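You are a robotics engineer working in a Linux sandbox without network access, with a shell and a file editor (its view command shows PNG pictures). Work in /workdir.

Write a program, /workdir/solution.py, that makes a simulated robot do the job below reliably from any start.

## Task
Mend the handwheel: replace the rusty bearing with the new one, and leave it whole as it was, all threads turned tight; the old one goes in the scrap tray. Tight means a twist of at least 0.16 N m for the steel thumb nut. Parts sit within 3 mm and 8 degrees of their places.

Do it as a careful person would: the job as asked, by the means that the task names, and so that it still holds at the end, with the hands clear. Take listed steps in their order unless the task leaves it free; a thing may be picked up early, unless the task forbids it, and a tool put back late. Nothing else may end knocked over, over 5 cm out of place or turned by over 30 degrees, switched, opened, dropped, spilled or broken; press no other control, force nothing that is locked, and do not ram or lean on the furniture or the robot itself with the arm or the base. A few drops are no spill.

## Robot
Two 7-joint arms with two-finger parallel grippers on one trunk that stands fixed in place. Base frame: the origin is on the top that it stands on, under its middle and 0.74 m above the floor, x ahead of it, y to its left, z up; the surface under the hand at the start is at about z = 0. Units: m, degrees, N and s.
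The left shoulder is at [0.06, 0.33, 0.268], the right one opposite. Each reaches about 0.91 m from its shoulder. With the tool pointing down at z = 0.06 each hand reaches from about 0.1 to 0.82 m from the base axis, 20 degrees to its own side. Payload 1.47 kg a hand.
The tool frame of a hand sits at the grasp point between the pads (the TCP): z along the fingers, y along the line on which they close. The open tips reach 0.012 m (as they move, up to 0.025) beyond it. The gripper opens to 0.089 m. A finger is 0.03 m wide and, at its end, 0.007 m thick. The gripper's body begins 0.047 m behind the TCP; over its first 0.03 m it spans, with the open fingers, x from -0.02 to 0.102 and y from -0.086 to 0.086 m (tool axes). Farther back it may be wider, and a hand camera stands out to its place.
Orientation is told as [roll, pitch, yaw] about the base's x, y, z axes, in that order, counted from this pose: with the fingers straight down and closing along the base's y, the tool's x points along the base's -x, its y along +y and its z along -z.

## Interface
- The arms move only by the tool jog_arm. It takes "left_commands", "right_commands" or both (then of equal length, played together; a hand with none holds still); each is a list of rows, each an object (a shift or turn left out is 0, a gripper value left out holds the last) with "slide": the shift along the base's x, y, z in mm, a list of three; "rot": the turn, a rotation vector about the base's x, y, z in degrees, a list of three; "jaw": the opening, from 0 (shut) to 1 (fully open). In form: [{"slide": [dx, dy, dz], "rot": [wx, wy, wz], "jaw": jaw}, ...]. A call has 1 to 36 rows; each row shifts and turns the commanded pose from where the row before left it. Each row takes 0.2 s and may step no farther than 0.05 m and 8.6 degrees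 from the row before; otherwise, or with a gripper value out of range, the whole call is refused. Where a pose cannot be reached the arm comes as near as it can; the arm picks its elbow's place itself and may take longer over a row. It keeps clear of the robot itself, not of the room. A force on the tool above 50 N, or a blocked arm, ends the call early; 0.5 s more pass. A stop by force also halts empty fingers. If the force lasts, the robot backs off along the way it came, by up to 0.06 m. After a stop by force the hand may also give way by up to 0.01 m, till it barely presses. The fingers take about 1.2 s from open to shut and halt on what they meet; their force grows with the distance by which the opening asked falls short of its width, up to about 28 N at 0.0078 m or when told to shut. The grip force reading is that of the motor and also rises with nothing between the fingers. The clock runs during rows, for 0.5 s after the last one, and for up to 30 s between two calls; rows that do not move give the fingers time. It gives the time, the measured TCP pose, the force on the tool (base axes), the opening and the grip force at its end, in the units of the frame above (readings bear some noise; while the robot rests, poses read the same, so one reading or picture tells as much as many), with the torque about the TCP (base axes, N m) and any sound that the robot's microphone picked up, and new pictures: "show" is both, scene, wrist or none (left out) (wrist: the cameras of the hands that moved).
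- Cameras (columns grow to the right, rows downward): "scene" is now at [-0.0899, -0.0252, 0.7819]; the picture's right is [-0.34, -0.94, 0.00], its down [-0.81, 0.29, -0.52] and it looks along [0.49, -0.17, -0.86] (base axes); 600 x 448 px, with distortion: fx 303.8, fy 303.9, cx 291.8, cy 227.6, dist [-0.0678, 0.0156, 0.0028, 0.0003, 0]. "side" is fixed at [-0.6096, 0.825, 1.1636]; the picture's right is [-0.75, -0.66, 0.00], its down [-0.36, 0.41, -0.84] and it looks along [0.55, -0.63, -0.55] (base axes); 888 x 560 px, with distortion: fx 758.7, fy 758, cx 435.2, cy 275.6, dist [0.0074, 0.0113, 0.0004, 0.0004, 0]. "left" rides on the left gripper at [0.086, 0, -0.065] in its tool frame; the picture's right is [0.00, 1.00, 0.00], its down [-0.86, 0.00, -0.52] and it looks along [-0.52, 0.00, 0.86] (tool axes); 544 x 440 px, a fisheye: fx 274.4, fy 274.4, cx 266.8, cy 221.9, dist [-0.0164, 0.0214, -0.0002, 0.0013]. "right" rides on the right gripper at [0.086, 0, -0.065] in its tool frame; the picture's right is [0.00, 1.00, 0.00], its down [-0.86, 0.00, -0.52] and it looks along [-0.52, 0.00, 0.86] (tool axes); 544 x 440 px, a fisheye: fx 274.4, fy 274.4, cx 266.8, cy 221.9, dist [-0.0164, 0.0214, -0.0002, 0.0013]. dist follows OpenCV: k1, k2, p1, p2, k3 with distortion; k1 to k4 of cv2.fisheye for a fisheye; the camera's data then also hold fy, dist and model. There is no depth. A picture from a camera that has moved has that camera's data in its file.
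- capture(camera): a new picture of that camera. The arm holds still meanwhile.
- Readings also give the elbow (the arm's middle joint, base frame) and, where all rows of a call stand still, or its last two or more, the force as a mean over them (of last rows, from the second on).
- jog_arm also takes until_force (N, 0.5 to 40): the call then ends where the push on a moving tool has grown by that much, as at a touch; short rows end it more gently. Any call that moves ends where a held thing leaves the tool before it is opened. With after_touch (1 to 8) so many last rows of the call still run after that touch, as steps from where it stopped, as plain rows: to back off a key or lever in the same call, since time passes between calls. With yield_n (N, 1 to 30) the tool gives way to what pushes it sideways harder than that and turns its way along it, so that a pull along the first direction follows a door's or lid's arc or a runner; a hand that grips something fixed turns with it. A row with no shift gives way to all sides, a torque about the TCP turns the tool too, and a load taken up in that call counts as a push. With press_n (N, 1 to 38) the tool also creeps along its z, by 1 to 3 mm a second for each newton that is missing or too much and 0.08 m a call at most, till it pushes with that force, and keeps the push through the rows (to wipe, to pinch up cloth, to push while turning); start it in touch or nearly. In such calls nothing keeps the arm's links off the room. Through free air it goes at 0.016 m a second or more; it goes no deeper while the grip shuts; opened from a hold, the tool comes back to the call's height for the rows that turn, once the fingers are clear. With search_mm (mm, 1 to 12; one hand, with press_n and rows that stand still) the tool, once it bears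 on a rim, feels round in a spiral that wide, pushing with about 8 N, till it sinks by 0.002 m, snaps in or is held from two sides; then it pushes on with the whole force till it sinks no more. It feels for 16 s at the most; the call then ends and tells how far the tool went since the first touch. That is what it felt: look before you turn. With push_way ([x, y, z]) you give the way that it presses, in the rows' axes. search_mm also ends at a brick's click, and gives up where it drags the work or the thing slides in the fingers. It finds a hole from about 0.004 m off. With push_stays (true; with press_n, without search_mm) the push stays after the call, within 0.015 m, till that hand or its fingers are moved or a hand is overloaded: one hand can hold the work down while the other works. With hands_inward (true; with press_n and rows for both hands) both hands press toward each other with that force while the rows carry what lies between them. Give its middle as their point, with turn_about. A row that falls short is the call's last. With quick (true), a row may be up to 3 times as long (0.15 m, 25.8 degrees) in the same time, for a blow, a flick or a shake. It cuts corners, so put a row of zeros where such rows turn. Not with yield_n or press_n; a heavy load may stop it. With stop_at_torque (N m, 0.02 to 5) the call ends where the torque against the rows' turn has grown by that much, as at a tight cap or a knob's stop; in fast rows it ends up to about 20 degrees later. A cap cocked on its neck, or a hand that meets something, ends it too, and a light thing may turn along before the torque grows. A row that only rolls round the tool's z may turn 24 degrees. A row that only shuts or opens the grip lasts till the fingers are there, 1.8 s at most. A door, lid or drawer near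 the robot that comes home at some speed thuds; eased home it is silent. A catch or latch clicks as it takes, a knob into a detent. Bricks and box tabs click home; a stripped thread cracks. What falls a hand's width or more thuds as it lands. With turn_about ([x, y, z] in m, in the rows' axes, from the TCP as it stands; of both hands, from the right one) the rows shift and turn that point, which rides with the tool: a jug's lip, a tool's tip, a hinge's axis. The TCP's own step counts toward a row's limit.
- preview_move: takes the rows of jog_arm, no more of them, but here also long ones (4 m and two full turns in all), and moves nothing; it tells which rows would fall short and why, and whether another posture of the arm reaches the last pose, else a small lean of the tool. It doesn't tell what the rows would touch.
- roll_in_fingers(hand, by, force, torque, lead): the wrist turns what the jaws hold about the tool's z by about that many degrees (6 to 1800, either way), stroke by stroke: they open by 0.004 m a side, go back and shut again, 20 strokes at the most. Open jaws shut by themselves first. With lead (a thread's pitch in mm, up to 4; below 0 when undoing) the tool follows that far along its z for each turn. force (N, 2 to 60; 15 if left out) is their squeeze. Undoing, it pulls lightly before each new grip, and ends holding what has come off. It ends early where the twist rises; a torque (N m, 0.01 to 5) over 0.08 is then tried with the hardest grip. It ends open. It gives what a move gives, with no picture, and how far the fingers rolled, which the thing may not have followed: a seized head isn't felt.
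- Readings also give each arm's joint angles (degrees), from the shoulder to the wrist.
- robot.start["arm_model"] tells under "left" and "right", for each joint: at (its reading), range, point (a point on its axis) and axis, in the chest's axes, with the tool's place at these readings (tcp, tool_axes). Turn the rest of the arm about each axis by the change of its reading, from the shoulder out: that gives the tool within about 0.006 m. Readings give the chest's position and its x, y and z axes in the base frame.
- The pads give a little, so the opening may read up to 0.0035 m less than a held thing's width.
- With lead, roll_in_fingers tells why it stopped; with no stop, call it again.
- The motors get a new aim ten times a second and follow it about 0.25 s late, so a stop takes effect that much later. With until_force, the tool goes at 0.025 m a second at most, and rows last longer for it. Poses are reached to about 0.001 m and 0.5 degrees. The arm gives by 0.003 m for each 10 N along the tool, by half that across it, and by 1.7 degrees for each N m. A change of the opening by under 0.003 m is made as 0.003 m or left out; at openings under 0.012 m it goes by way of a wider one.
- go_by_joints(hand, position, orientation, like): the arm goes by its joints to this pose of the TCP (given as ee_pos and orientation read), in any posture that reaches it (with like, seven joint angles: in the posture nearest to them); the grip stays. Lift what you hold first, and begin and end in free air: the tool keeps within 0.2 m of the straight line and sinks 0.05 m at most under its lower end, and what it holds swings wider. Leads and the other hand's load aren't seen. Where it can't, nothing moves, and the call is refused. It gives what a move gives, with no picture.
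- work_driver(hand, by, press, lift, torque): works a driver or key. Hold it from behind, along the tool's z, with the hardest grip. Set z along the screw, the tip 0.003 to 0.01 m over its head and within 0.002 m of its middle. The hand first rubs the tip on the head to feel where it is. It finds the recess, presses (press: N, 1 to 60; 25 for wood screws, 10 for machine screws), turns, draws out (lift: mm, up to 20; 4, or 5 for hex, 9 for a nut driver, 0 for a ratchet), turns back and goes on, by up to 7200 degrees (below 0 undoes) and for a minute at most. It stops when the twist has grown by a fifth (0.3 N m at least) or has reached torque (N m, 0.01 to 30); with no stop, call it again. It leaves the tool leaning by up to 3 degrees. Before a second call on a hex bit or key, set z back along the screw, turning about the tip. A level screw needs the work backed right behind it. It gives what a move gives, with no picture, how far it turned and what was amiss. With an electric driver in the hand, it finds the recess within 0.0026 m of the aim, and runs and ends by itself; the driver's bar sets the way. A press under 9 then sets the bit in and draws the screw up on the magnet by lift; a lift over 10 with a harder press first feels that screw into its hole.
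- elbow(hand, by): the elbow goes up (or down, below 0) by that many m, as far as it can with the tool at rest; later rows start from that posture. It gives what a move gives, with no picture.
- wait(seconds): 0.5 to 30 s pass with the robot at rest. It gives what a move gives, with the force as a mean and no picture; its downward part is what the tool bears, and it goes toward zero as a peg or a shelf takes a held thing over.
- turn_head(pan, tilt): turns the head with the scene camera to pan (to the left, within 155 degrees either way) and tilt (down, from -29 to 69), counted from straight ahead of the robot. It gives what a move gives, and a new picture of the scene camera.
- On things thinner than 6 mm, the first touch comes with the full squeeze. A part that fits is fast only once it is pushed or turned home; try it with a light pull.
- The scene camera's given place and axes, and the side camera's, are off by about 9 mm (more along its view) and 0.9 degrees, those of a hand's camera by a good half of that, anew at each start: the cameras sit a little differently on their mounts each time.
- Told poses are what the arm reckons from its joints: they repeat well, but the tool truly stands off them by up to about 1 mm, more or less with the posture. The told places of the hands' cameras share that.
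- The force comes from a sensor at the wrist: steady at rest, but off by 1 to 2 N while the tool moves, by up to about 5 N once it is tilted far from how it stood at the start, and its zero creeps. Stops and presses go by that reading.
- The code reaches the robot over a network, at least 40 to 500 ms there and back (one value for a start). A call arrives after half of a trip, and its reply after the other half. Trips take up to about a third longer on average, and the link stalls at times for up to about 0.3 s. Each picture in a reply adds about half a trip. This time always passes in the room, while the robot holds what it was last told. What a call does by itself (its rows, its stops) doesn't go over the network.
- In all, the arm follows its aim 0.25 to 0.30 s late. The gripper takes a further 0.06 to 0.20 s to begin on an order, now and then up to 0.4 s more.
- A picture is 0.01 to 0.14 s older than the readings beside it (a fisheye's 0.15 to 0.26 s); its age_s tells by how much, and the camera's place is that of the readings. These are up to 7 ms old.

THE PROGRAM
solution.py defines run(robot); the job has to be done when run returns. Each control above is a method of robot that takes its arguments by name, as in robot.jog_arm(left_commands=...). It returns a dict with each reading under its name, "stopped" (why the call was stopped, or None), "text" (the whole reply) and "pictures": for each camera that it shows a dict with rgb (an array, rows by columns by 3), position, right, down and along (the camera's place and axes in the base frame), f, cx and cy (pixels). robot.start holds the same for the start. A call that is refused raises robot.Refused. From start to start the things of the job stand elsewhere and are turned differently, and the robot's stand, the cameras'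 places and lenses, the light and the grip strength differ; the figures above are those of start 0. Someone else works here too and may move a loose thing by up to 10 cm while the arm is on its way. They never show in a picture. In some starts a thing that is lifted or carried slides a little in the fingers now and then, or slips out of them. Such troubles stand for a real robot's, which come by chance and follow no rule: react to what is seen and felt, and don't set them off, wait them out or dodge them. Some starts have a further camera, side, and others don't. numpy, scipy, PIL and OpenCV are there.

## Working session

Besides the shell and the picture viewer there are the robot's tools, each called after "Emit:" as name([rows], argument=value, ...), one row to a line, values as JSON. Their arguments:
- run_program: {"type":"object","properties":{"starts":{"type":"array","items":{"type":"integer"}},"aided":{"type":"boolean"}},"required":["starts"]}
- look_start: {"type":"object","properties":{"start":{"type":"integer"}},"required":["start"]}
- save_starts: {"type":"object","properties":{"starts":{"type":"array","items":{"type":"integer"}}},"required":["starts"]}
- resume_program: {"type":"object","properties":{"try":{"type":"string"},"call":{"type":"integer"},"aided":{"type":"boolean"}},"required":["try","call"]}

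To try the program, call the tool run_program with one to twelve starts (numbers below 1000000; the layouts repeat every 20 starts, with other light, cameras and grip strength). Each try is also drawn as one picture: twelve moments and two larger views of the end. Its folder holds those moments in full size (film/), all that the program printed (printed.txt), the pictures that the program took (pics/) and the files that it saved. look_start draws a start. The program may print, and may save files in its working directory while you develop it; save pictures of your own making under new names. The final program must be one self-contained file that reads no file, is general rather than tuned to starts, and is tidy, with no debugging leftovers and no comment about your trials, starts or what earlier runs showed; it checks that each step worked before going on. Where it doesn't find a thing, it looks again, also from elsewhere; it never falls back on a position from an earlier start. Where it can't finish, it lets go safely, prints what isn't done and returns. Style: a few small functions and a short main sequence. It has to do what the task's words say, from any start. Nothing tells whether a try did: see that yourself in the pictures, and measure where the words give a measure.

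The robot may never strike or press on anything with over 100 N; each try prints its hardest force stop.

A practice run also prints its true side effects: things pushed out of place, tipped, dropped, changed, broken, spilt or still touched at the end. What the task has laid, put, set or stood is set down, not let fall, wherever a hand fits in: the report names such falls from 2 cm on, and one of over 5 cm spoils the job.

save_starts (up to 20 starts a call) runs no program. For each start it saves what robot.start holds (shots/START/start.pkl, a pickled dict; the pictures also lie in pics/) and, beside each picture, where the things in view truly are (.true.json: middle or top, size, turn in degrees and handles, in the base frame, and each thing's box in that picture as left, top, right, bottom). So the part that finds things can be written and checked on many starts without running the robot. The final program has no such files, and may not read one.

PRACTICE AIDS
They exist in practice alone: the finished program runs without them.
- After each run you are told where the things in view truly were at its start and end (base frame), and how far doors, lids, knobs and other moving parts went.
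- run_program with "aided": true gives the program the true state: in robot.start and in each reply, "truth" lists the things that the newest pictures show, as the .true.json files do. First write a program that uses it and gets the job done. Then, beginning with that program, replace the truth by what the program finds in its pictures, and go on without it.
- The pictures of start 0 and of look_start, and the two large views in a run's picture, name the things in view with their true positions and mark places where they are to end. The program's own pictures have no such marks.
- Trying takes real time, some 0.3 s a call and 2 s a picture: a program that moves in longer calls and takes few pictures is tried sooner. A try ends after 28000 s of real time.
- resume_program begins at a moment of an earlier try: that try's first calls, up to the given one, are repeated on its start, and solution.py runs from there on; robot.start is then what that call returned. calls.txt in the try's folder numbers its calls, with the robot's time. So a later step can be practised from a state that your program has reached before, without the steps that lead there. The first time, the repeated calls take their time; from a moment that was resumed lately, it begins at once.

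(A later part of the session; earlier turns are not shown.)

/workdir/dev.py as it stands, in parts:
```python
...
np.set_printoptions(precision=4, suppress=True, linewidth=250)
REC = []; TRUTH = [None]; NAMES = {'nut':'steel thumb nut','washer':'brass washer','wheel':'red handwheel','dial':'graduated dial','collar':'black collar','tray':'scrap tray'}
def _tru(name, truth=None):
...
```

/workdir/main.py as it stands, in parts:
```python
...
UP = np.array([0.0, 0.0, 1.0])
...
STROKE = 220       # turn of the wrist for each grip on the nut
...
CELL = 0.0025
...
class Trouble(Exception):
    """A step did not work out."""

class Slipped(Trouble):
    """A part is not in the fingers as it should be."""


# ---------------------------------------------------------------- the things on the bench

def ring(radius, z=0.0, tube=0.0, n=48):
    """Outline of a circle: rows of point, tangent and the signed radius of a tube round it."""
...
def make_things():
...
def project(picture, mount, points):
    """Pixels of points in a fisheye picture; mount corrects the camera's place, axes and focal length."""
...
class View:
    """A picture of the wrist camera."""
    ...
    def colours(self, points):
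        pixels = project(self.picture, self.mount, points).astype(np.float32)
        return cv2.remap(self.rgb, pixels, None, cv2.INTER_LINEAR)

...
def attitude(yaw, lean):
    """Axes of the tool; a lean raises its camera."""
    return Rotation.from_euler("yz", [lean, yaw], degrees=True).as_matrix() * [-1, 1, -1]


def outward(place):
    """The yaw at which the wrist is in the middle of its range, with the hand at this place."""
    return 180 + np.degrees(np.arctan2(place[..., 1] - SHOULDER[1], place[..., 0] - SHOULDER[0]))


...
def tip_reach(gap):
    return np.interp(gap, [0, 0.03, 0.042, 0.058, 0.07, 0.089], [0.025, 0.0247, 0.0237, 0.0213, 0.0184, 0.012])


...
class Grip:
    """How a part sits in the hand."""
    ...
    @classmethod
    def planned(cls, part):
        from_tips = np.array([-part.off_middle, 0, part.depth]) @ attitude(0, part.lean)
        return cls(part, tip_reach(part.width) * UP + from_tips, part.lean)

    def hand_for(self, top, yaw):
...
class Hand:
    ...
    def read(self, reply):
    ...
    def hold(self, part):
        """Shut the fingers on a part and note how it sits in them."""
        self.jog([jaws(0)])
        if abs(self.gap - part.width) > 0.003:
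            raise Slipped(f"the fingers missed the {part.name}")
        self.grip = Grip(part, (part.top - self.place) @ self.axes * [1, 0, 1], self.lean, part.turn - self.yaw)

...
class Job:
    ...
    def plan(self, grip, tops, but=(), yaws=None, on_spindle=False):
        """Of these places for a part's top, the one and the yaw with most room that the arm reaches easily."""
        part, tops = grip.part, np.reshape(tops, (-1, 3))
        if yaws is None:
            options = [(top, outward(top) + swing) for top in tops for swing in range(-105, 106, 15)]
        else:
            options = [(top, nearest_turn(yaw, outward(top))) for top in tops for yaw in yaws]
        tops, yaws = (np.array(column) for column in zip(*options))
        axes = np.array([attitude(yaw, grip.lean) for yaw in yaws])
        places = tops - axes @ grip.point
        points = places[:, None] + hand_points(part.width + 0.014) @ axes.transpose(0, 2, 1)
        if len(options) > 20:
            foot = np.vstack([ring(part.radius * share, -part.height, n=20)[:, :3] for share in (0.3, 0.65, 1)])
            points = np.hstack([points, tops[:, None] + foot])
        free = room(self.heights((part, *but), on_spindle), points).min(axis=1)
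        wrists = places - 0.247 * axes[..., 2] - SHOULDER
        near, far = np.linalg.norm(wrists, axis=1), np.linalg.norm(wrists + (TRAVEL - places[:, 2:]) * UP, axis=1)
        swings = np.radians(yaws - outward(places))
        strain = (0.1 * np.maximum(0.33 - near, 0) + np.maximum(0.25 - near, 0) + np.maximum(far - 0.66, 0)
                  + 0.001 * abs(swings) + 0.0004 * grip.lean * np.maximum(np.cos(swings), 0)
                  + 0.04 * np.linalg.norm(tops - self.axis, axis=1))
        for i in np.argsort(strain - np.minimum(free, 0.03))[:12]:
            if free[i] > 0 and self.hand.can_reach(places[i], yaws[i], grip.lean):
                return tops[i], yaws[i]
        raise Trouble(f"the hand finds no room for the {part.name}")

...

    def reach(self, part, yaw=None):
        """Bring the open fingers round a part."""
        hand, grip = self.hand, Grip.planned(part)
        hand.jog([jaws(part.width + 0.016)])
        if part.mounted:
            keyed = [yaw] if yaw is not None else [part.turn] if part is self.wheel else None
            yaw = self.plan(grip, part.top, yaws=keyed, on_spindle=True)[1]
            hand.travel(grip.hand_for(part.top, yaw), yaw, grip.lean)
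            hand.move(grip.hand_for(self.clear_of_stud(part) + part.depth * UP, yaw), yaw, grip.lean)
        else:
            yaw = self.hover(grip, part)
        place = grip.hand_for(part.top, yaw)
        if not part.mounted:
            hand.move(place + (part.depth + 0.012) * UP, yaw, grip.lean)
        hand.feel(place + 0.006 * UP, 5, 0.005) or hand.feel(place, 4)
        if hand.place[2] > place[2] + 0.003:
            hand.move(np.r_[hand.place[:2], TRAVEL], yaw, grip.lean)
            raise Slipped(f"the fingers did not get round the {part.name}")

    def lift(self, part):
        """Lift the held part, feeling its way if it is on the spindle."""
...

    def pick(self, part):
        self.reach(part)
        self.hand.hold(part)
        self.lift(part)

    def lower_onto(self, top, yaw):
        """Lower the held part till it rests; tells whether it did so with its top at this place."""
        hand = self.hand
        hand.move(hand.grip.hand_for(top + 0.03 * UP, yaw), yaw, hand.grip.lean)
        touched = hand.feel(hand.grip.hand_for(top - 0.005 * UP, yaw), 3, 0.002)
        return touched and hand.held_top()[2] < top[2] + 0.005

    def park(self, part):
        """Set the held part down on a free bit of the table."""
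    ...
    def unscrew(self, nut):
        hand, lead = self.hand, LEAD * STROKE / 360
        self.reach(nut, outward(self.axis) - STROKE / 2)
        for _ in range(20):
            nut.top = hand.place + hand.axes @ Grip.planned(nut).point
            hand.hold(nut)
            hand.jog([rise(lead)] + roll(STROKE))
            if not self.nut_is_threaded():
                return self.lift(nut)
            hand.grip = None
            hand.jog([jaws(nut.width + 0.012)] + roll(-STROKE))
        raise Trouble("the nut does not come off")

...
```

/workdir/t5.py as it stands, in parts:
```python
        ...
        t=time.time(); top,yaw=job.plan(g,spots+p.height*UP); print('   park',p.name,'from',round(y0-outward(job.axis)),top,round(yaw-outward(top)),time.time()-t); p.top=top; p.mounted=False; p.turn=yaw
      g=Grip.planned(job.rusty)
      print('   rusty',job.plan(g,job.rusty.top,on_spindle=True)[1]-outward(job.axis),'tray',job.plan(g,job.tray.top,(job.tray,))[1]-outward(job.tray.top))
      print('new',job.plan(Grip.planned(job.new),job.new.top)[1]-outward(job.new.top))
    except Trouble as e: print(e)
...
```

```bash
cd /workdir && python3 - <<'E'
s=open('main.py').read()
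s=s.replace('''class Slipped(Trouble):
    """A part is not in the fingers as it should be."""
''','''class Slipped(Trouble):
    """A part is not in the fingers as it should be."""


class NoRoom(Trouble):
    """The hand does not fit in."""
''')
s=s.replace('''        raise Trouble(f"the hand finds no room for the {part.name}")''','''        raise NoRoom(f"the hand finds no room for the {part.name}")''')
s=s.replace('''    def planned(cls, part):
        from_tips = np.array([-part.off_middle, 0, part.depth]) @ attitude(0, part.lean)
        return cls(part, tip_reach(part.width) * UP + from_tips, part.lean)
''','''    def planned(cls, part, lean=0.0):
        from_tips = np.array([-part.off_middle, 0, part.depth]) @ attitude(0, lean)
        return cls(part, tip_reach(part.width) * UP + from_tips, lean)
''')
s=s.replace('''    def reach(self, part, yaw=None):
        """Bring the open fingers round a part."""
        hand, grip = self.hand, Grip.planned(part)
''','''    def reach(self, part, lean=0.0, yaw=None):
        """Bring the open fingers round a part."""
        hand, grip = self.hand, Grip.planned(part, lean)
''')
s=s.replace('''    def pick(self, part):
        self.reach(part)
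        self.hand.hold(part)
        self.lift(part)
''','''    def pick(self, part):
        """Take a part; one that lies too tight for a leaning hand is moved to a free spot first."""
        try:
            self.reach(part, part.lean)
        except NoRoom:
            self.reach(part)
            self.hand.hold(part)
            self.lift(part)
            self.park(part)
            self.reach(part, part.lean)
        self.hand.hold(part)
        self.lift(part)
''')
s=s.replace("self.reach(nut, outward(self.axis) - STROKE / 2)","self.reach(nut, yaw=outward(self.axis) - STROKE / 2)")
s=s.replace("if free[i] > 0 and self.hand","if free[i] > CELL and self.hand")
open('main.py','w').write(s)
d=open('dev.py').read()
d=d.replace("REC = []; TRUTH","LOG = open('log.txt', 'w'); _print = print\ndef print(*a):\n    _print(*a, file=LOG, flush=True)\n    if not str(a[0]).startswith((' ', '==')): _print(*a)\nREC = []; TRUTH")
open('dev.py','w').write(d)
E
sed -i 's/Grip.planned(job.rusty)/Grip.planned(job.rusty,30)/; s/Grip.planned(job.new)/Grip.planned(job.new,0)/' t5.py; python3 t5.py | tail -14; cat main.py dev.py > solution.py; python3 -c "import solution"; rm -f log.txt
```

```text
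   park nut from 45 [ 0.18   -0.17    0.0175] 0 0.5040738582611084
   park washer from 45 [ 0.28  -0.17   0.005] 15 0.5180468559265137
   park wheel from -116 [0.38   0.03   0.0168] 0 0.48564910888671875
   park dial from 0 [ 0.12 -0.11  0.02] 0 0.5246410369873047
   park collar from 0 [0.28  0.09  0.012] 15 0.6340858936309814
   rusty -90.0 tray 30.0
new 15.0
   park nut from 60 [ 0.14   -0.13    0.0175] 0 0.4012939929962158
   park washer from 60 [ 0.28  -0.03   0.005] 0 0.3851354122161865
   park wheel from -103 [0.26   0.13   0.0168] 105 0.3654966354370117
   park dial from 75 [ 0.2  -0.09  0.02] 60 0.3773350715637207
   park collar from 75 [0.24  0.01  0.012] -15 0.37930917739868164
   rusty -90.0 tray 60.000000000000014
new -30.0
```

Emit:
run_program(starts=[3,5,12,16], aided=true)

```text
start 3: the program ran to its end; ended at 446 s after 207 calls; force stops 0; side effects: none; picture: runs/011_start3/film.png
truly, at the start (base frame, m): new bearing middle [0.267, 0.02, 0.007], turned -111.0 degrees; graduated dial middle [0.232, 0.12, 0.086], turned -90.0 degrees; red handwheel middle [0.232, 0.12, 0.13], turned -90.0 degrees; brass washer middle [0.232, 0.12, 0.125], turned -90.0 degrees; steel thumb nut middle [0.232, 0.12, 0.136], turned -90.0 degrees; rusty bearing middle [0.232, 0.12, 0.057], turned -90.0 degrees; scrap tray top [0.171, -0.125, 0.004], turned -2.0 degrees; handwheel leaflet middle [0.473, 0.061, 0.133], turned -95.0 degrees; scrap tray middle [0.171, -0.125, 0.012], turned 178.0 degrees
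truly, at the end (base frame, m): new bearing middle [0.267, 0.02, 0.007], turned -111.0 degrees; black collar middle [0.297, -0.131, 0.006], turned 168.0 degrees; graduated dial middle [0.178, 0.008, 0.01], turned -169.0 degrees; red handwheel middle [0.302, 0.31, 0.034], turned -20.0 degrees; brass washer middle [0.404, 0.39, 0.003], turned -60.0 degrees; steel thumb nut middle [0.28, -0.053, 0.009], turned 148.0 degrees; rusty bearing middle [0.219, 0.41, 0.007], turned -162.0 degrees; scrap tray top [0.171, -0.125, 0.004], turned -2.0 degrees; short spacer middle [0.282, 0.495, 0.012], turned -90.0 degrees; brass gear middle [0.192, 0.51, 0.012], turned -90.0 degrees; black gear middle [0.187, 0.595, 0.021], turned -90.0 degrees; steel gear middle [0.277, 0.585, 0.012], turned -90.0 degrees; cream gear middle [0.387, 0.6, 0.009], turned -90.0 degrees
Stopped: the tray is not where it seems to be. Not done: scrap the rusty bearing, put on the new bearing, put on the collar, put on the dial, put on the wheel, put on the washer, start the nut, tighten the nut.

start 5: the program ran to its end; ended at 392 s after 201 calls; force stops 0; side effects: none; picture: runs/011_start5/film.png
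truly, at the start (base frame, m): new bearing middle [0.297, -0.096, 0.007], turned 38.0 degrees; graduated dial middle [0.232, -0.03, 0.086], turned -90.0 degrees; red handwheel middle [0.232, -0.03, 0.13], turned -90.0 degrees; brass washer middle [0.232, -0.03, 0.125], turned -90.0 degrees; steel thumb nut middle [0.232, -0.03, 0.136], turned -90.0 degrees; scrap tray top [0.402, -0.22, 0.004], turned 90.0 degrees; handwheel leaflet middle [0.573, -0.137, 0.133], turned -91.0 degrees; scrap tray middle [0.402, -0.22, 0.012], turned -90.0 degrees
truly, at the end (base frame, m): new bearing middle [0.297, -0.096, 0.007], turned 38.0 degrees; black collar middle [0.283, 0.086, 0.006], turned -73.0 degrees; graduated dial middle [0.121, -0.114, 0.01], turned -108.0 degrees; red handwheel middle [0.379, 0.01, 0.034], turned 45.0 degrees; brass washer middle [0.282, -0.173, 0.003], turned -123.0 degrees; steel thumb nut middle [0.179, -0.174, 0.009], turned 178.0 degrees; rusty bearing middle [0.199, 0.109, 0.007], turned -98.0 degrees; scrap tray top [0.402, -0.22, 0.004], turned 90.0 degrees; short spacer middle [0.282, 0.345, 0.012], turned -90.0 degrees; brass gear middle [0.192, 0.36, 0.012], turned -90.0 degrees; black gear middle [0.187, 0.445, 0.021], turned -90.0 degrees; steel gear middle [0.277, 0.435, 0.012], turned -90.0 degrees
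Stopped: the tray is not where it seems to be. Not done: scrap the rusty bearing, put on the new bearing, put on the collar, put on the dial, put on the wheel, put on the washer, start the nut, tighten the nut.

start 12: the program ran to its end; ended at 56 s after 21 calls; force stops 0; side effects: none; picture: runs/011_start12/film.png
truly, at the start (base frame, m): new bearing middle [0.037, -0.175, 0.007], turned -126.0 degrees; graduated dial middle [0.132, 0.02, 0.086], turned -90.0 degrees; red handwheel middle [0.132, 0.02, 0.13], turned -90.0 degrees; brass washer middle [0.132, 0.02, 0.125], turned -90.0 degrees; steel thumb nut middle [0.132, 0.02, 0.136], turned -90.0 degrees; rusty bearing middle [0.132, 0.02, 0.057], turned -90.0 degrees; scrap tray top [0.302, -0.17, 0.004], turned 90.0 degrees; handwheel leaflet middle [0.474, 0.006, 0.133], turned -87.0 degrees; scrap tray middle [0.302, -0.17, 0.012], turned -90.0 degrees
truly, at the end (base frame, m): new bearing middle [0.037, -0.175, 0.007], turned -126.0 degrees; graduated dial middle [0.132, 0.02, 0.086], turned -90.0 degrees; red handwheel middle [0.132, 0.02, 0.13], turned -90.0 degrees; brass washer middle [0.132, 0.02, 0.125], turned -90.0 degrees; steel thumb nut middle [0.132, 0.02, 0.136], turned -90.0 degrees; rusty bearing middle [0.132, 0.02, 0.057], turned -90.0 degrees; scrap tray top [0.302, -0.17, 0.004], turned 90.0 degrees; scrap tray middle [0.302, -0.17, 0.012], turned -90.0 degrees; handwheel leaflet middle [0.474, 0.006, 0.133], turned -87.0 degrees
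Stopped: the hand finds no room for the nut. Not done: take off the nut, take off the washer, take off the wheel, take off the dial, take off the collar, scrap the rusty bearing, put on the new bearing, put on the collar, put on the dial, put on the wheel, put on the washer, start the nut, tighten the nut.

start 16: the program ran to its end; ended at 386 s after 209 calls; force stops 0; side effects: none; picture: runs/011_start16/film.png
truly, at the start (base frame, m): new bearing middle [0.228, -0.106, 0.007], turned 142.0 degrees; graduated dial middle [0.282, 0.07, 0.086], turned -90.0 degrees; red handwheel middle [0.282, 0.07, 0.13], turned -90.0 degrees; brass washer middle [0.282, 0.07, 0.125], turned -90.0 degrees; steel thumb nut middle [0.282, 0.07, 0.136], turned -90.0 degrees; scrap tray top [0.452, -0.12, 0.004], turned 90.0 degrees; handwheel leaflet middle [0.595, 0.181, 0.133], turned -82.0 degrees; scrap tray middle [0.452, -0.12, 0.012], turned -90.0 degrees
truly, at the end (base frame, m): new bearing middle [0.228, -0.106, 0.007], turned 142.0 degrees; black collar middle [0.403, 0.068, 0.006], turned -78.0 degrees; graduated dial middle [0.201, -0.033, 0.01], turned -125.0 degrees; red handwheel middle [0.323, 0.232, 0.034], turned 144.0 degrees; brass washer middle [0.342, -0.072, 0.003], turned -111.0 degrees; steel thumb nut middle [0.422, 0.009, 0.009], turned -147.0 degrees; rusty bearing middle [0.3, -0.131, 0.007], turned -108.0 degrees; scrap tray top [0.452, -0.12, 0.004], turned 90.0 degrees; scrap tray middle [0.452, -0.12, 0.012], turned -90.0 degrees
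Stopped: the tray is not where it seems to be. Not done: scrap the rusty bearing, put on the new bearing, put on the collar, put on the dial, put on the wheel, put on the washer, start the nut, tighten the nut.
```

```bash
cd /workdir; cut -c1-230 runs/011_start12/log.txt | tail -22; echo; grep -v '^  #' runs/011_start16/log.txt | cut -c1-260
```

```text
 LOCATE wheel #4 [0.1345 0.0199 0.1128] -> (array([0.1345, 0.0199, 0.1128]), 0.1, 0.9) TRUE [0.132, 0.02, 0.13] yaw -90.0 tilt 0 z [0.096, 0.164]
  #5 11s jog9  p[0.1353, 0.0195, 0.3094] o[0.2, 0.2, -16.6] F[-0.1, 0.4, -0.3] Mz0.01 g0.0887 J[50, -34, 20, 132, 11, 80, -132] 
  #7 15s jog12  p[0.134, 0.0194, 0.3113] o[0.2, 0.0, 63.6] F[0.0, -0.1, -0.1] Mz0.00 g0.0887 J[32, -39, 32, 131, 20, 84, -60] 
  #9 19s jog11  p[0.135, 0.02, 0.3104] o[-0.3, 0.0, 143.5] F[-0.2, 0.1, -0.3] Mz0.00 g0.0887 J[11, -50, 44, 130, 32, 91, 6] 
  #11 23s jog12  p[0.1351, 0.0201, 0.3099] o[0.1, 0.2, -136.4] F[0.0, 0.3, -0.3] Mz0.00 g0.0887 J[-8, -66, 47, 128, 44, 104, 72] 
  #13 26s jog5  p[0.1343, 0.0203, 0.2] o[-0.2, -0.2, -146.6] F[0.0, -0.1, 0.0] Mz0.01 g0.0887 J[-3, -70, 59, 143, 53, 91, 62] 
  #15 30s jog15  p[0.1348, 0.0203, 0.2001] o[0.4, 0.0, 103.2] F[0.0, -0.1, -0.1] Mz0.01 g0.0887 J[15, -48, 52, 146, 38, 74, -34] 
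  #17 35s jog15  p[0.1345, 0.0206, 0.1999] o[0.0, -0.1, -6.1] F[-0.1, 0.2, -0.3] Mz0.00 g0.0887 J[38, -35, 35, 148, 21, 64, -128] 
 CAL [ 1.9276 -1.3698  0.0072] [-0.1546  0.0429  0.0166] 0.0002505885756942157 [0.1319 0.0206 0.    ] 0.16133304706511353 TRUE [0.132, 0.02, 0.136] yaw -90.0 tilt 0 z [0.128, 0.145]
 CAL [ 1.8482 -1.4564 -0.1275] [-0.1812  0.0581  0.0228] 0.0007604680679077645 [0.1319 0.0206 0.    ] 0.16756193670553898 TRUE [0.132, 0.02, 0.136] yaw -90.0 tilt 0 z [0.128, 0.145]
 LOCATE wheel #16 [0.1319 0.0206 0.1128] -> (array([0.132 , 0.0205, 0.1128]), -0.0, 0.84) TRUE [0.132, 0.02, 0.13] yaw -90.0 tilt 0 z [0.096, 0.164]
== search tray
 LOCATE tray #6 [ 0.2975 -0.16    0.024 ] -> (array([ 0.299 , -0.1672,  0.024 ]), -90.0, 0.9) TRUE [0.302, -0.17, 0.012] yaw -90.0 tilt 0 z [0.0, 0.024]
== search new bearing
 LOCATE new bearing #6 [ 0.035  -0.1725  0.014 ] -> (array([ 0.0365, -0.1729,  0.014 ]), 0.0, 0.98) TRUE [0.037, -0.175, 0.007] yaw -126.0 tilt 0 z [0.0, 0.014]
== unscrew nut
== reach nut
  #19 52s jog1  jaw0.048 p[0.1345, 0.0206, 0.1999] o[0.0, -0.1, -6.0] F[-0.1, 0.0, -0.2] Mz0.00 g0.0476 J[38, -35, 35, 148, 21, 64, -128] 
Stopped: the hand finds no room for the nut. Not done: take off the nut, take off the washer, take off the wheel, take off the dial, take off the collar, scrap the rusty bearing, put on the new bearing, put on the collar, put on t
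== finish
  #20 54s jog1  jaw0.060 p[0.1345, 0.0206, 0.1999] o[0.0, -0.1, -6.0] F[0.1, 0.2, -0.3] Mz0.00 g0.0597 J[38, -35, 35, 148, 21, 64, -128] 
  #21 56s jog5  p[0.1347, 0.0198, 0.3106] o[-0.1, -0.1, -6.0] F[-0.2, 0.0, -0.1] Mz0.00 g0.0597 J[37, -38, 29, 132, 17, 82, -128] 

== survey
== search wheel 
 LOCATE wheel #4 [0.2768 0.0708 0.1128] -> (array([0.2766, 0.071 , 0.1128]), -1.2, 0.89) TRUE [0.282, 0.07, 0.13] yaw -90.0 tilt 0 z [0.096, 0.164]
 CAL [-2.8681  0.8468  3.1049] [-0.5747 -0.0727 -0.0309] 0.007411702454878082 [0.2818 0.0699 0.    ] 0.24586610084850236 TRUE [0.282, 0.07, 0.136] yaw -90.0 tilt 0 z [0.128, 0.145]
 CAL [-2.861   0.7151  3.6037] [-0.6171 -0.0812 -0.0444] 0.005549447460044473 [0.2818 0.0699 0.    ] 0.28015466465504346 TRUE [0.282, 0.07, 0.136] yaw -90.0 tilt 0 z [0.128, 0.145]
 LOCATE wheel #16 [0.2818 0.0699 0.1128] -> (array([0.2819, 0.0695, 0.1128]), 0.2, 0.79) TRUE [0.282, 0.07, 0.13] yaw -90.0 tilt 0 z [0.096, 0.164]
== search tray
 LOCATE tray #6 [ 0.4525 -0.11    0.024 ] -> (array([ 0.452 , -0.1172,  0.024 ]), 90.4, 0.84) TRUE [0.452, -0.12, 0.012] yaw -90.0 tilt 0 z [0.0, 0.024]
== search new bearing
 LOCATE new bearing #6 [ 0.23  -0.105  0.014] -> (array([ 0.2303, -0.106 ,  0.014 ]), 0.0, 1.0) TRUE [0.228, -0.106, 0.007] yaw 142.0 tilt 0 z [0.0, 0.014]
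== unscrew nut
== reach nut
 PLAN nut [0.2818 0.0699 0.145 ] yaw 20 swing -110 0.3s
== lift nut
== park nut
 PLAN nut [0.42   0.01   0.0175] yaw 138 swing 0 1.4s
 GRIP nut #78 point [ 0.0582 -0.     14.1358] -> [-2.6  0.  16.9] lean -0.1 -> 0.3 top [0.4174 0.0115 0.1931] TRUE [0.419, 0.01, 0.186] yaw -151.0 tilt 0 z [0.177, 0.195]
== reach washer 
 PLAN washer [0.2818 0.0699 0.127 ] yaw 160 swing 30 0.4s
== lift washer
== park washer
 PLAN washer [ 0.34  -0.07   0.005] yaw 140 swing 15 1.3s
 GRIP washer #95 point [-0.5744  0.     21.2   ] -> [-3.2  0.  23.8] lean 0.0 -> 1.2 top [ 0.3377 -0.068   0.186 ] TRUE [0.34, -0.07, 0.186] yaw -110.0 tilt 0 z [0.184, 0.189]
== reach wheel 
 PLAN wheel [0.2818 0.0699 0.1128] yaw 0 swing -130 0.2s
== lift wheel
== park wheel
 PLAN wheel [0.38   0.21   0.0168] yaw 234 swing 75 1.3s
 GRIP wheel #112 point [35.0891  0.     13.2391] -> [34.7  0.  13.5] lean -0.1 -> 1.0 top [0.3793 0.2094 0.1965] TRUE [0.379, 0.209, 0.214] yaw 144.0 tilt 1 z [0.179, 0.249]
== reach dial 
 PLAN dial [0.2818 0.0699 0.096 ] yaw 130 swing 0 0.2s
== lift dial
== park dial
 PLAN dial [ 0.2  -0.03  0.02] yaw 96 swing -15 0.6s
 GRIP dial #128 point [-0.3151 -0.      6.0006] -> [-3.1  0.   8.4] lean 0.0 -> 1.3 top [ 0.1991 -0.0271  0.2015] TRUE [0.2, -0.03, 0.194] yaw -125.0 tilt 0 z [0.184, 0.204]
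== reach collar 
 PLAN collar [0.2818 0.0699 0.076 ] yaw 130 swing 0 0.2s
== lift collar
== park collar
 PLAN collar [0.4   0.07  0.012] yaw 143 swing 0 1.4s
 GRIP collar #144 point [-0.3091  0.     17.1009] -> [-3.2  0.  19.4] lean -0.2 -> 0.8 top [0.3983 0.0712 0.1897] TRUE [0.4, 0.069, 0.186] yaw -77.0 tilt 0 z [0.18, 0.192]
== reach rusty bearing 
 PLAN rusty bearing [0.2818 0.0699 0.064 ] yaw 40 swing -90 0.2s
== lift rusty bearing
== scrap rusty bearing
 PLAN rusty bearing [ 0.452  -0.1172  0.024 ] yaw 161 swing 30 0.3s
 LOCATE tray #160 [ 0.452  -0.1172  0.024 ] -> None TRUE [0.452, -0.12, 0.012] yaw -90.0 tilt 0 z [0.0, 0.024]
== search tray
 LOCATE tray #160 [ 0.4625 -0.135   0.024 ] -> None TRUE [0.452, -0.12, 0.012] yaw -90.0 tilt 0 z [0.0, 0.024]
 LOCATE tray #163 [ 0.4725 -0.1025  0.024 ] -> None TRUE [0.452, -0.12, 0.012] yaw -90.0 tilt 0 z [0.0, 0.024]
 LOCATE tray #165 [ 0.4525 -0.1125  0.024 ] -> (array([ 0.4511, -0.1169,  0.024 ]), -89.8, 0.95) TRUE [0.452, -0.12, 0.012] yaw -90.0 tilt 0 z [0.0, 0.024]
 PLAN rusty bearing [ 0.4511 -0.1169  0.024 ] yaw 56 swing -75 0.7s
 LOCATE tray #168 [ 0.4511 -0.1169  0.024 ] -> None TRUE [0.452, -0.12, 0.012] yaw -90.0 tilt 0 z [0.0, 0.024]
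== search tray
 LOCATE tray #168 [ 0.445 -0.14   0.024] -> None TRUE [0.452, -0.12, 0.012] yaw -90.0 tilt 0 z [0.0, 0.024]
 LOCATE tray #170 [ 0.47   -0.1025  0.024 ] -> None TRUE [0.452, -0.12, 0.012] yaw -90.0 tilt 0 z [0.0, 0.024]
 LOCATE tray #172 [ 0.4525 -0.11    0.024 ] -> (array([ 0.4511, -0.1172,  0.024 ]), -90.0, 0.95) TRUE [0.452, -0.12, 0.012] yaw -90.0 tilt 0 z [0.0, 0.024]
 PLAN rusty bearing [ 0.4511 -0.1172  0.024 ] yaw 56 swing -75 0.8s
 LOCATE tray #175 [ 0.4511 -0.1172  0.024 ] -> None TRUE [0.452, -0.12, 0.012] yaw -90.0 tilt 0 z [0.0, 0.024]
== search tray
 LOCATE tray #175 [ 0.4425 -0.14    0.024 ] -> None TRUE [0.452, -0.12, 0.012] yaw -90.0 tilt 0 z [0.0, 0.024]
 LOCATE tray #177 [ 0.47   -0.1025  0.024 ] -> None TRUE [0.452, -0.12, 0.012] yaw -90.0 tilt 0 z [0.0, 0.024]
 LOCATE tray #179 [ 0.4525 -0.1125  0.024 ] -> (array([ 0.4513, -0.1172,  0.024 ]), -90.0, 0.95) TRUE [0.452, -0.12, 0.012] yaw -90.0 tilt 0 z [0.0, 0.024]
 PLAN rusty bearing [ 0.4513 -0.1172  0.024 ] yaw 56 swing -75 0.8s
 LOCATE tray #182 [ 0.4513 -0.1172  0.024 ] -> None TRUE [0.452, -0.12, 0.012] yaw -90.0 tilt 0 z [0.0, 0.024]
== search tray
 LOCATE tray #182 [ 0.4425 -0.1425  0.024 ] -> None TRUE [0.452, -0.12, 0.012] yaw -90.0 tilt 0 z [0.0, 0.024]
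 LOCATE tray #184 [ 0.4725 -0.1025  0.024 ] -> None TRUE [0.452, -0.12, 0.012] yaw -90.0 tilt 0 z [0.0, 0.024]
 LOCATE tray #186 [ 0.4525 -0.11    0.024 ] -> (array([ 0.4512, -0.1169,  0.024 ]), -89.8, 0.95) TRUE [0.452, -0.12, 0.012] yaw -90.0 tilt 0 z [0.0, 0.024]
 PLAN rusty bearing [ 0.4512 -0.1169  0.024 ] yaw 56 swing -75 0.9s
 LOCATE tray #189 [ 0.4512 -0.1169  0.024 ] -> None TRUE [0.452, -0.12, 0.012] yaw -90.0 tilt 0 z [0.0, 0.024]
== search tray
 LOCATE tray #189 [ 0.4425 -0.14    0.024 ] -> None TRUE [0.452, -0.12, 0.012] yaw -90.0 tilt 0 z [0.0, 0.024]
 LOCATE tray #191 [ 0.47   -0.1025  0.024 ] -> None TRUE [0.452, -0.12, 0.012] yaw -90.0 tilt 0 z [0.0, 0.024]
 LOCATE tray #193 [ 0.4525 -0.1125  0.024 ] -> (array([ 0.4517, -0.1176,  0.024 ]), -90.0, 0.95) TRUE [0.452, -0.12, 0.012] yaw -90.0 tilt 0 z [0.0, 0.024]
 PLAN rusty bearing [ 0.4517 -0.1176  0.024 ] yaw 56 swing -75 0.9s
 LOCATE tray #196 [ 0.4517 -0.1176  0.024 ] -> None TRUE [0.452, -0.12, 0.012] yaw -90.0 tilt 0 z [0.0, 0.024]
== search tray
 LOCATE tray #196 [ 0.4425 -0.14    0.024 ] -> None TRUE [0.452, -0.12, 0.012] yaw -90.0 tilt 0 z [0.0, 0.024]
 LOCATE tray #198 [ 0.475 -0.1    0.024] -> None TRUE [0.452, -0.12, 0.012] yaw -90.0 tilt 0 z [0.0, 0.024]
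 LOCATE tray #200 [ 0.4525 -0.1125  0.024 ] -> (array([ 0.4512, -0.117 ,  0.024 ]), -89.8, 0.95) TRUE [0.452, -0.12, 0.012] yaw -90.0 tilt 0 z [0.0, 0.024]
Stopped: the tray is not where it seems to be. Not done: scrap the rusty bearing, put on the new bearing, put on the collar, put on the dial, put on the wheel, put on the washer, start the nut, tighten the nut.
== finish
== park rusty bearing
 PLAN rusty bearing [ 0.3   -0.13   0.014] yaw 28 swing -90 2.0s
 GRIP rusty bearing #203 point [ 3.639  -0.     18.5881] -> [ 2.3 -0.  19.8] lean 29.9 -> 33.7 top [ 0.3005 -0.1299  0.2945] TRUE [0.3, -0.13, 0.289] yaw -107.0 tilt 1 z [0.281, 0.296]
```

```bash
cd /workdir && cat > rec.py <<'E'
import pickle,cv2,numpy as np
def load(run):
    R=pickle.load(open(f'runs/{run}/rec.pkl','rb'))
    for r in R:
        p=r['picture']
        if 'rgb' not in p: p['rgb']=cv2.imdecode(p['png'],1)
    return R
def pic(R,n):
    return next(r for r in R if r['picture']['n']==n)
def tile(ims,cols,out='v/a.png'):
    ims=list(ims)
    while len(ims)%cols: ims.append(np.zeros_like(ims[0]))
    cv2.imwrite(out,np.vstack([np.hstack(ims[i:i+cols]) for i in range(0,len(ims),cols)])[...,::-1])
E
python3 - <<'E'
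from rec import *
A=load('011_start16'); B=load('011_start12')
tile([pic(A,n)['picture']['rgb'] for n in (160,168,163)]+[pic(B,n)['picture']['rgb'] for n in (10,16,14)],3)
E
ls shots/12/pics
```

```text
000_left.json
000_left.png
000_left.true.json
000_right.json
000_right.png
000_right.true.json
000_scene.json
000_scene.png
000_scene.true.json
000_side.json
000_side.png
000_side.true.json
```

View /workdir/v/a.png

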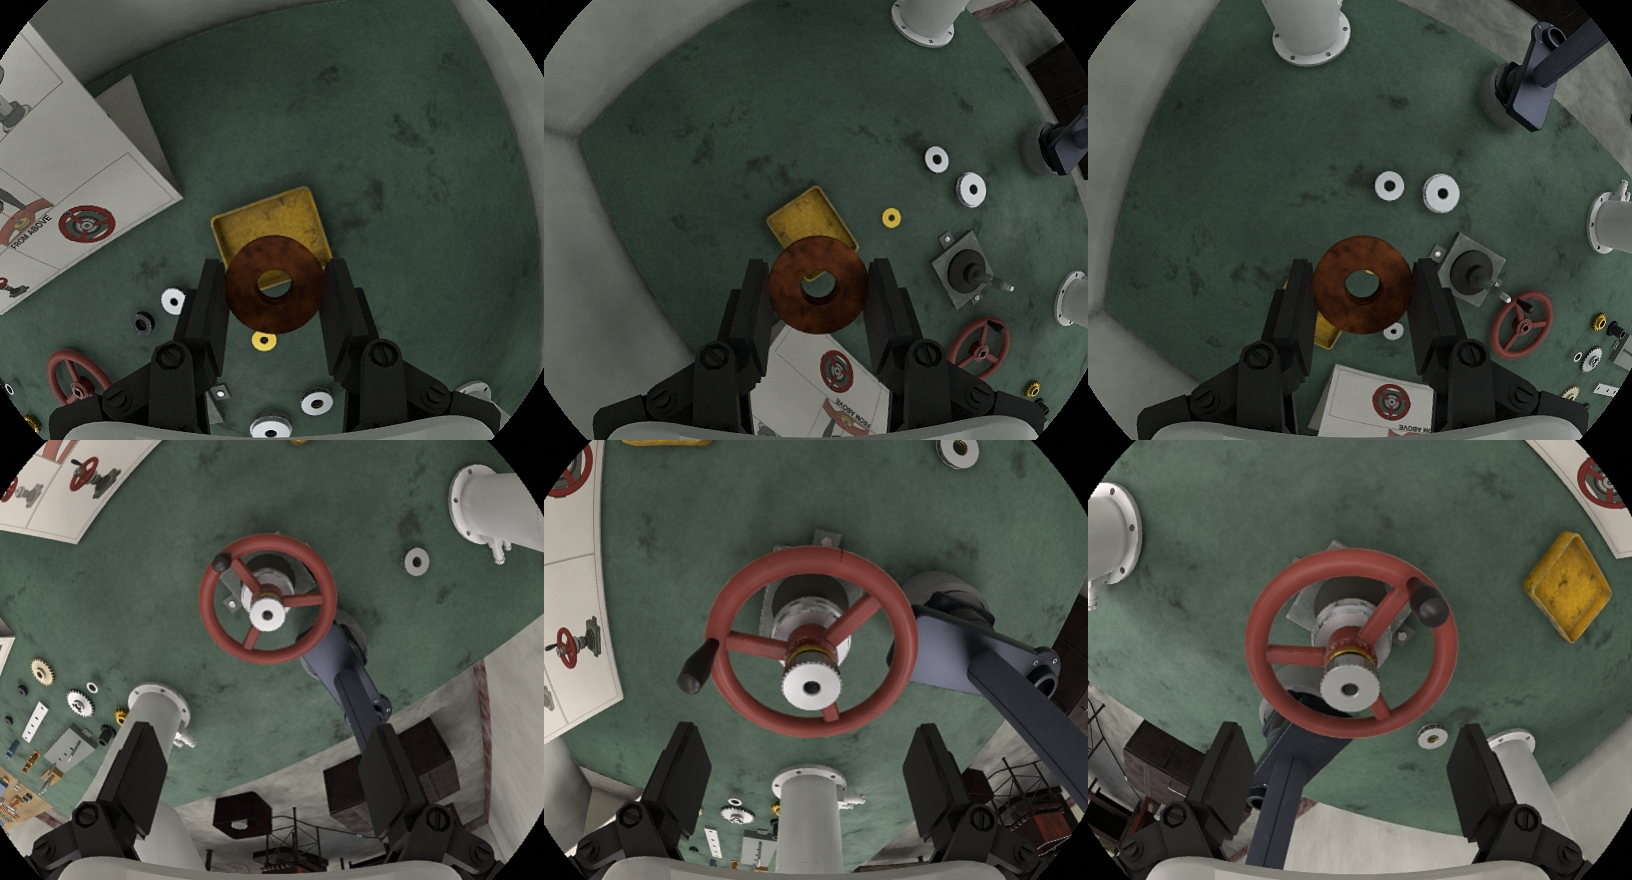

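```bash
cd /workdir && python3 - <<'E'
from rec import *
from main import *
B=load('011_start12'); m=[r for r in B if r['kind']=='locate'][-1]['mount']
# rectify on vertical plane y=0 (x,z) from views, and horizontal planes
ims=[]
X,Z=np.meshgrid(np.arange(-0.15,0.2,0.001),np.arange(0.35,0,-0.001))
for n in (6,12,14,18,16):
    try: v=View(pic(B,n)['picture'],m)
    except StopIteration: continue
    print(n,v.eye)
for n in (8,10,16,14):
    v=View(pic(B,n)['picture'],m)
    for z in (0.08,0.10,0.12):
        Y,X=np.meshgrid(np.arange(0.15,-0.15,-0.001),np.arange(0.15,-0.15,-0.001))
        im=np.clip(v.colours(np.dstack([X,Y,X*0+z]))*1.5,0,255).astype(np.uint8).copy()
        for k in range(0,300,50): im[k,::4]=255; im[::4,k]=255
        ims.append(im)
tile([ims[i*3+j] for j in range(3) for i in range(4)],4)
from PIL import Image
a=cv2.imread('shots/12/pics/000_side.png'); cv2.imwrite('v/b.png',a)
E
```

```text
6 [0.05206616 0.04604957 0.37337239]
12 [0.19952685 0.07866496 0.37386364]
14 [0.20851103 0.06698248 0.26324576]
18 [0.04699008 0.03187709 0.26315768]
16 [ 0.15359864 -0.06520166  0.26336465]
```

View /workdir/v/a.png

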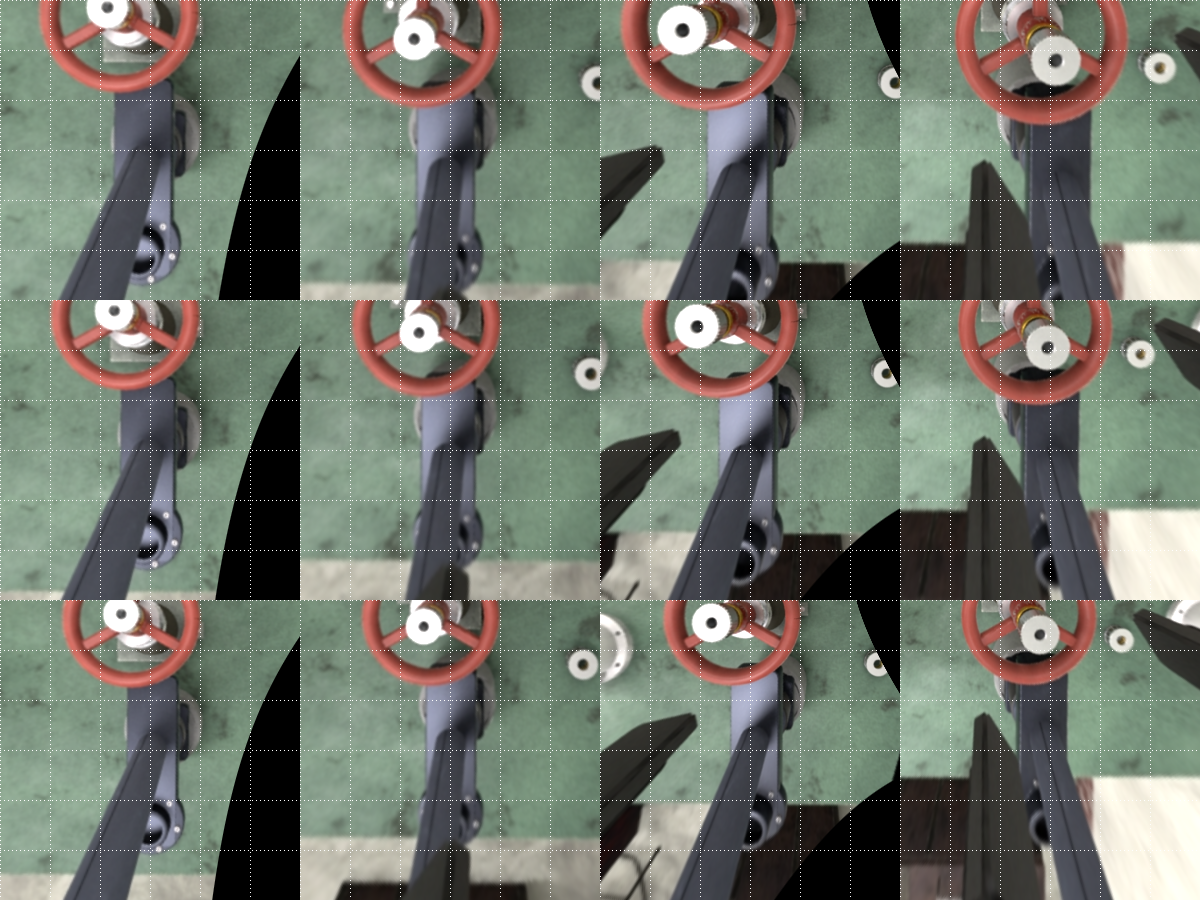

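View /workdir/v/b.png

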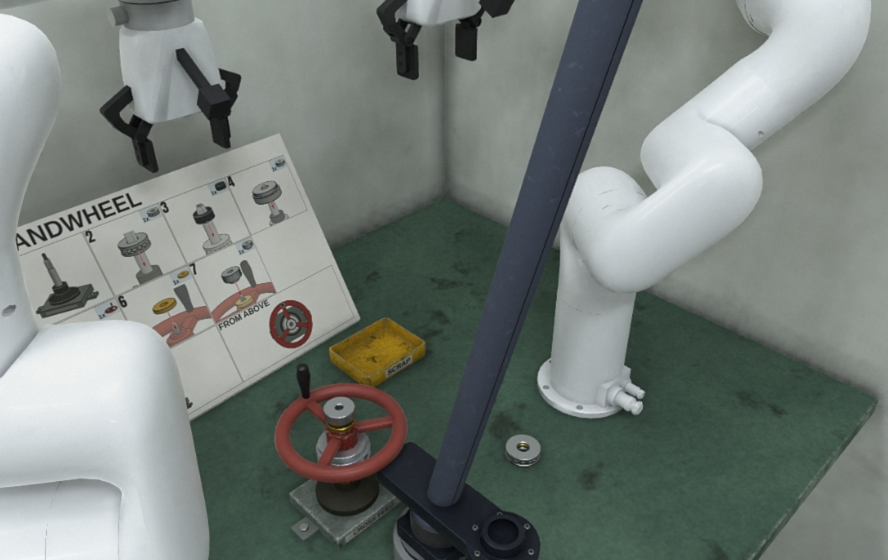

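```bash
cd /workdir && grep -h 'GRIP\|CAL' runs/011_start{3,5}/log.txt | cut -c1-220; cat > t7.py <<'E'
from rec import *
from main import *
import sys
T={t.name:t for t in make_things()}
ims=[]
for run in sys.argv[1:]:
  for r in load(run):
    if r['kind']!='grip': continue
    th=T[r['name']]; p=r['picture']; pt,lean=r['before']
    top=r['place']+r['axes']@pt; fr=r['axes']@attitude(0,lean).T
    c=project(p,r['mount'],top); k=4 if th.radius<0.02 else 2.4 if th.radius<0.04 else 0.8
    M=np.array([[k,0,135-k*c[0]],[0,k,135-k*c[1]]]); im=cv2.warpAffine(p['rgb'],M,(270,270),flags=cv2.INTER_CUBIC)
    im=(255*(im/255.)**0.7).astype(np.uint8)
    for q in project(p,r['mount'],top+th.outline[:,:3]@fr.T): cv2.circle(im,tuple(np.round((M@[*q,1])*8).astype(int)),6,(255,0,0),-1,cv2.LINE_AA,3)
    ims.append(im)
tile(ims,6)
E
python3 t7.py 011_start16 011_start3 011_start5
```

```text
 CAL [-2.913   1.9336 -7.4647] [-0.0096  0.0892  0.0348] 0.0021275497233355658 [0.2322 0.12   0.    ] 0.22491446689409145 TRUE [0.232, 0.12, 0.136] yaw -90.0 tilt 0 z [0.128, 0.145]
 CAL [-2.8673  1.8966 -7.2178] [-0.0203  0.0763  0.0337] 0.0009207468753569501 [0.2322 0.12   0.    ] 0.256690838858745 TRUE [0.232, 0.12, 0.136] yaw -90.0 tilt 0 z [0.128, 0.145]
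 GRIP nut #79 point [-0.094  -0.     13.9329] -> [-3.3 -0.  16.5] lean 0.2 -> 1.1 top [ 0.2812 -0.0473  0.1934] TRUE [0.281, -0.05, 0.187] yaw 147.0 tilt 0 z [0.178, 0.196]
 GRIP washer #95 point [-0.3099 -0.     20.9004] -> [-4.2 -0.  24.9] lean 0.0 -> 3.1 top [0.396  0.3889 0.185 ] TRUE [0.4, 0.39, 0.186] yaw -59.0 tilt 0 z [0.184, 0.189]
 GRIP wheel #111 point [35.1693  0.     13.0841] -> [35.7  0.  13.3] lean 0.3 -> 1.1 top [0.2998 0.3101 0.1968] TRUE [0.3, 0.31, 0.214] yaw -20.0 tilt 0 z [0.18, 0.249]
 GRIP dial #127 point [ 0.4694 -0.      4.8992] -> [-2.7  0.   6.7] lean -0.1 -> 0.7 top [0.1818 0.0119 0.2032] TRUE [0.18, 0.01, 0.195] yaw -169.0 tilt 0 z [0.185, 0.205]
 GRIP collar #144 point [-0.4952 -0.     17.0011] -> [-2.8  0.  18.8] lean -0.1 -> 1.1 top [ 0.3022 -0.1289  0.191 ] TRUE [0.3, -0.13, 0.187] yaw 168.0 tilt 0 z [0.181, 0.193]
 GRIP rusty bearing #201 point [ 2.9557  0.     17.9868] -> [ 1.6  0.  19.3] lean 30.0 -> 38.4 top [0.2223 0.4083 0.2941] TRUE [0.222, 0.408, 0.289] yaw -163.0 tilt 0 z [0.282, 0.296]
 CAL [0.6669 2.0497 3.2892] [-0.0253 -0.3683 -0.1451] 0.003043642732372432 [ 0.2325 -0.0292  0.    ] 0.15857087994049834 TRUE [0.232, -0.03, 0.136] yaw -90.0 tilt 0 z [0.128, 0.145]
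 CAL [0.8077 2.0966 3.5654] [-0.0101 -0.412  -0.1655] 0.0026004154168477508 [ 0.2325 -0.0292  0.    ] 0.12312392757308999 TRUE [0.232, -0.03, 0.136] yaw -90.0 tilt 0 z [0.128, 0.145]
 GRIP nut #79 point [ 0.0001  0.     14.0333] -> [-4.   0.  17.3] lean 0.3 -> 2.0 top [ 0.1792 -0.1659  0.192 ] TRUE [0.179, -0.17, 0.186] yaw 177.0 tilt 1 z [0.177, 0.195]
 GRIP washer #97 point [-0.2285  0.     20.9001] -> [-3.3 -0.  23.6] lean 0.0 -> 0.9 top [ 0.2781 -0.1674  0.1868] TRUE [0.28, -0.171, 0.187] yaw -122.0 tilt 0 z [0.184, 0.189]
 GRIP wheel #113 point [35.7716 -0.     13.0375] -> [35.1  0.  13.1] lean -0.1 -> 0.5 top [0.38   0.0107 0.1963] TRUE [0.38, 0.01, 0.214] yaw 45.0 tilt 0 z [0.18, 0.248]
 GRIP dial #131 point [-0.0439  0.      5.2994] -> [-3.8  0.   8.2] lean 0.0 -> 0.5 top [ 0.1191 -0.1069  0.2021] TRUE [0.119, -0.111, 0.195] yaw -108.0 tilt 0 z [0.185, 0.205]
 GRIP collar #148 point [-0.1842  0.     17.0991] -> [-3.6  0.  19.6] lean 0.3 -> 1.0 top [0.2779 0.0926 0.1904] TRUE [0.28, 0.09, 0.187] yaw -73.0 tilt 0 z [0.181, 0.193]
 GRIP rusty bearing #195 point [ 2.9763  0.     18.4381] -> [-0.9  0.  19.3] lean 29.9 -> 32.4 top [0.2024 0.1107 0.292 ] TRUE [0.201, 0.11, 0.287] yaw -98.0 tilt 1 z [0.279, 0.294]
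```

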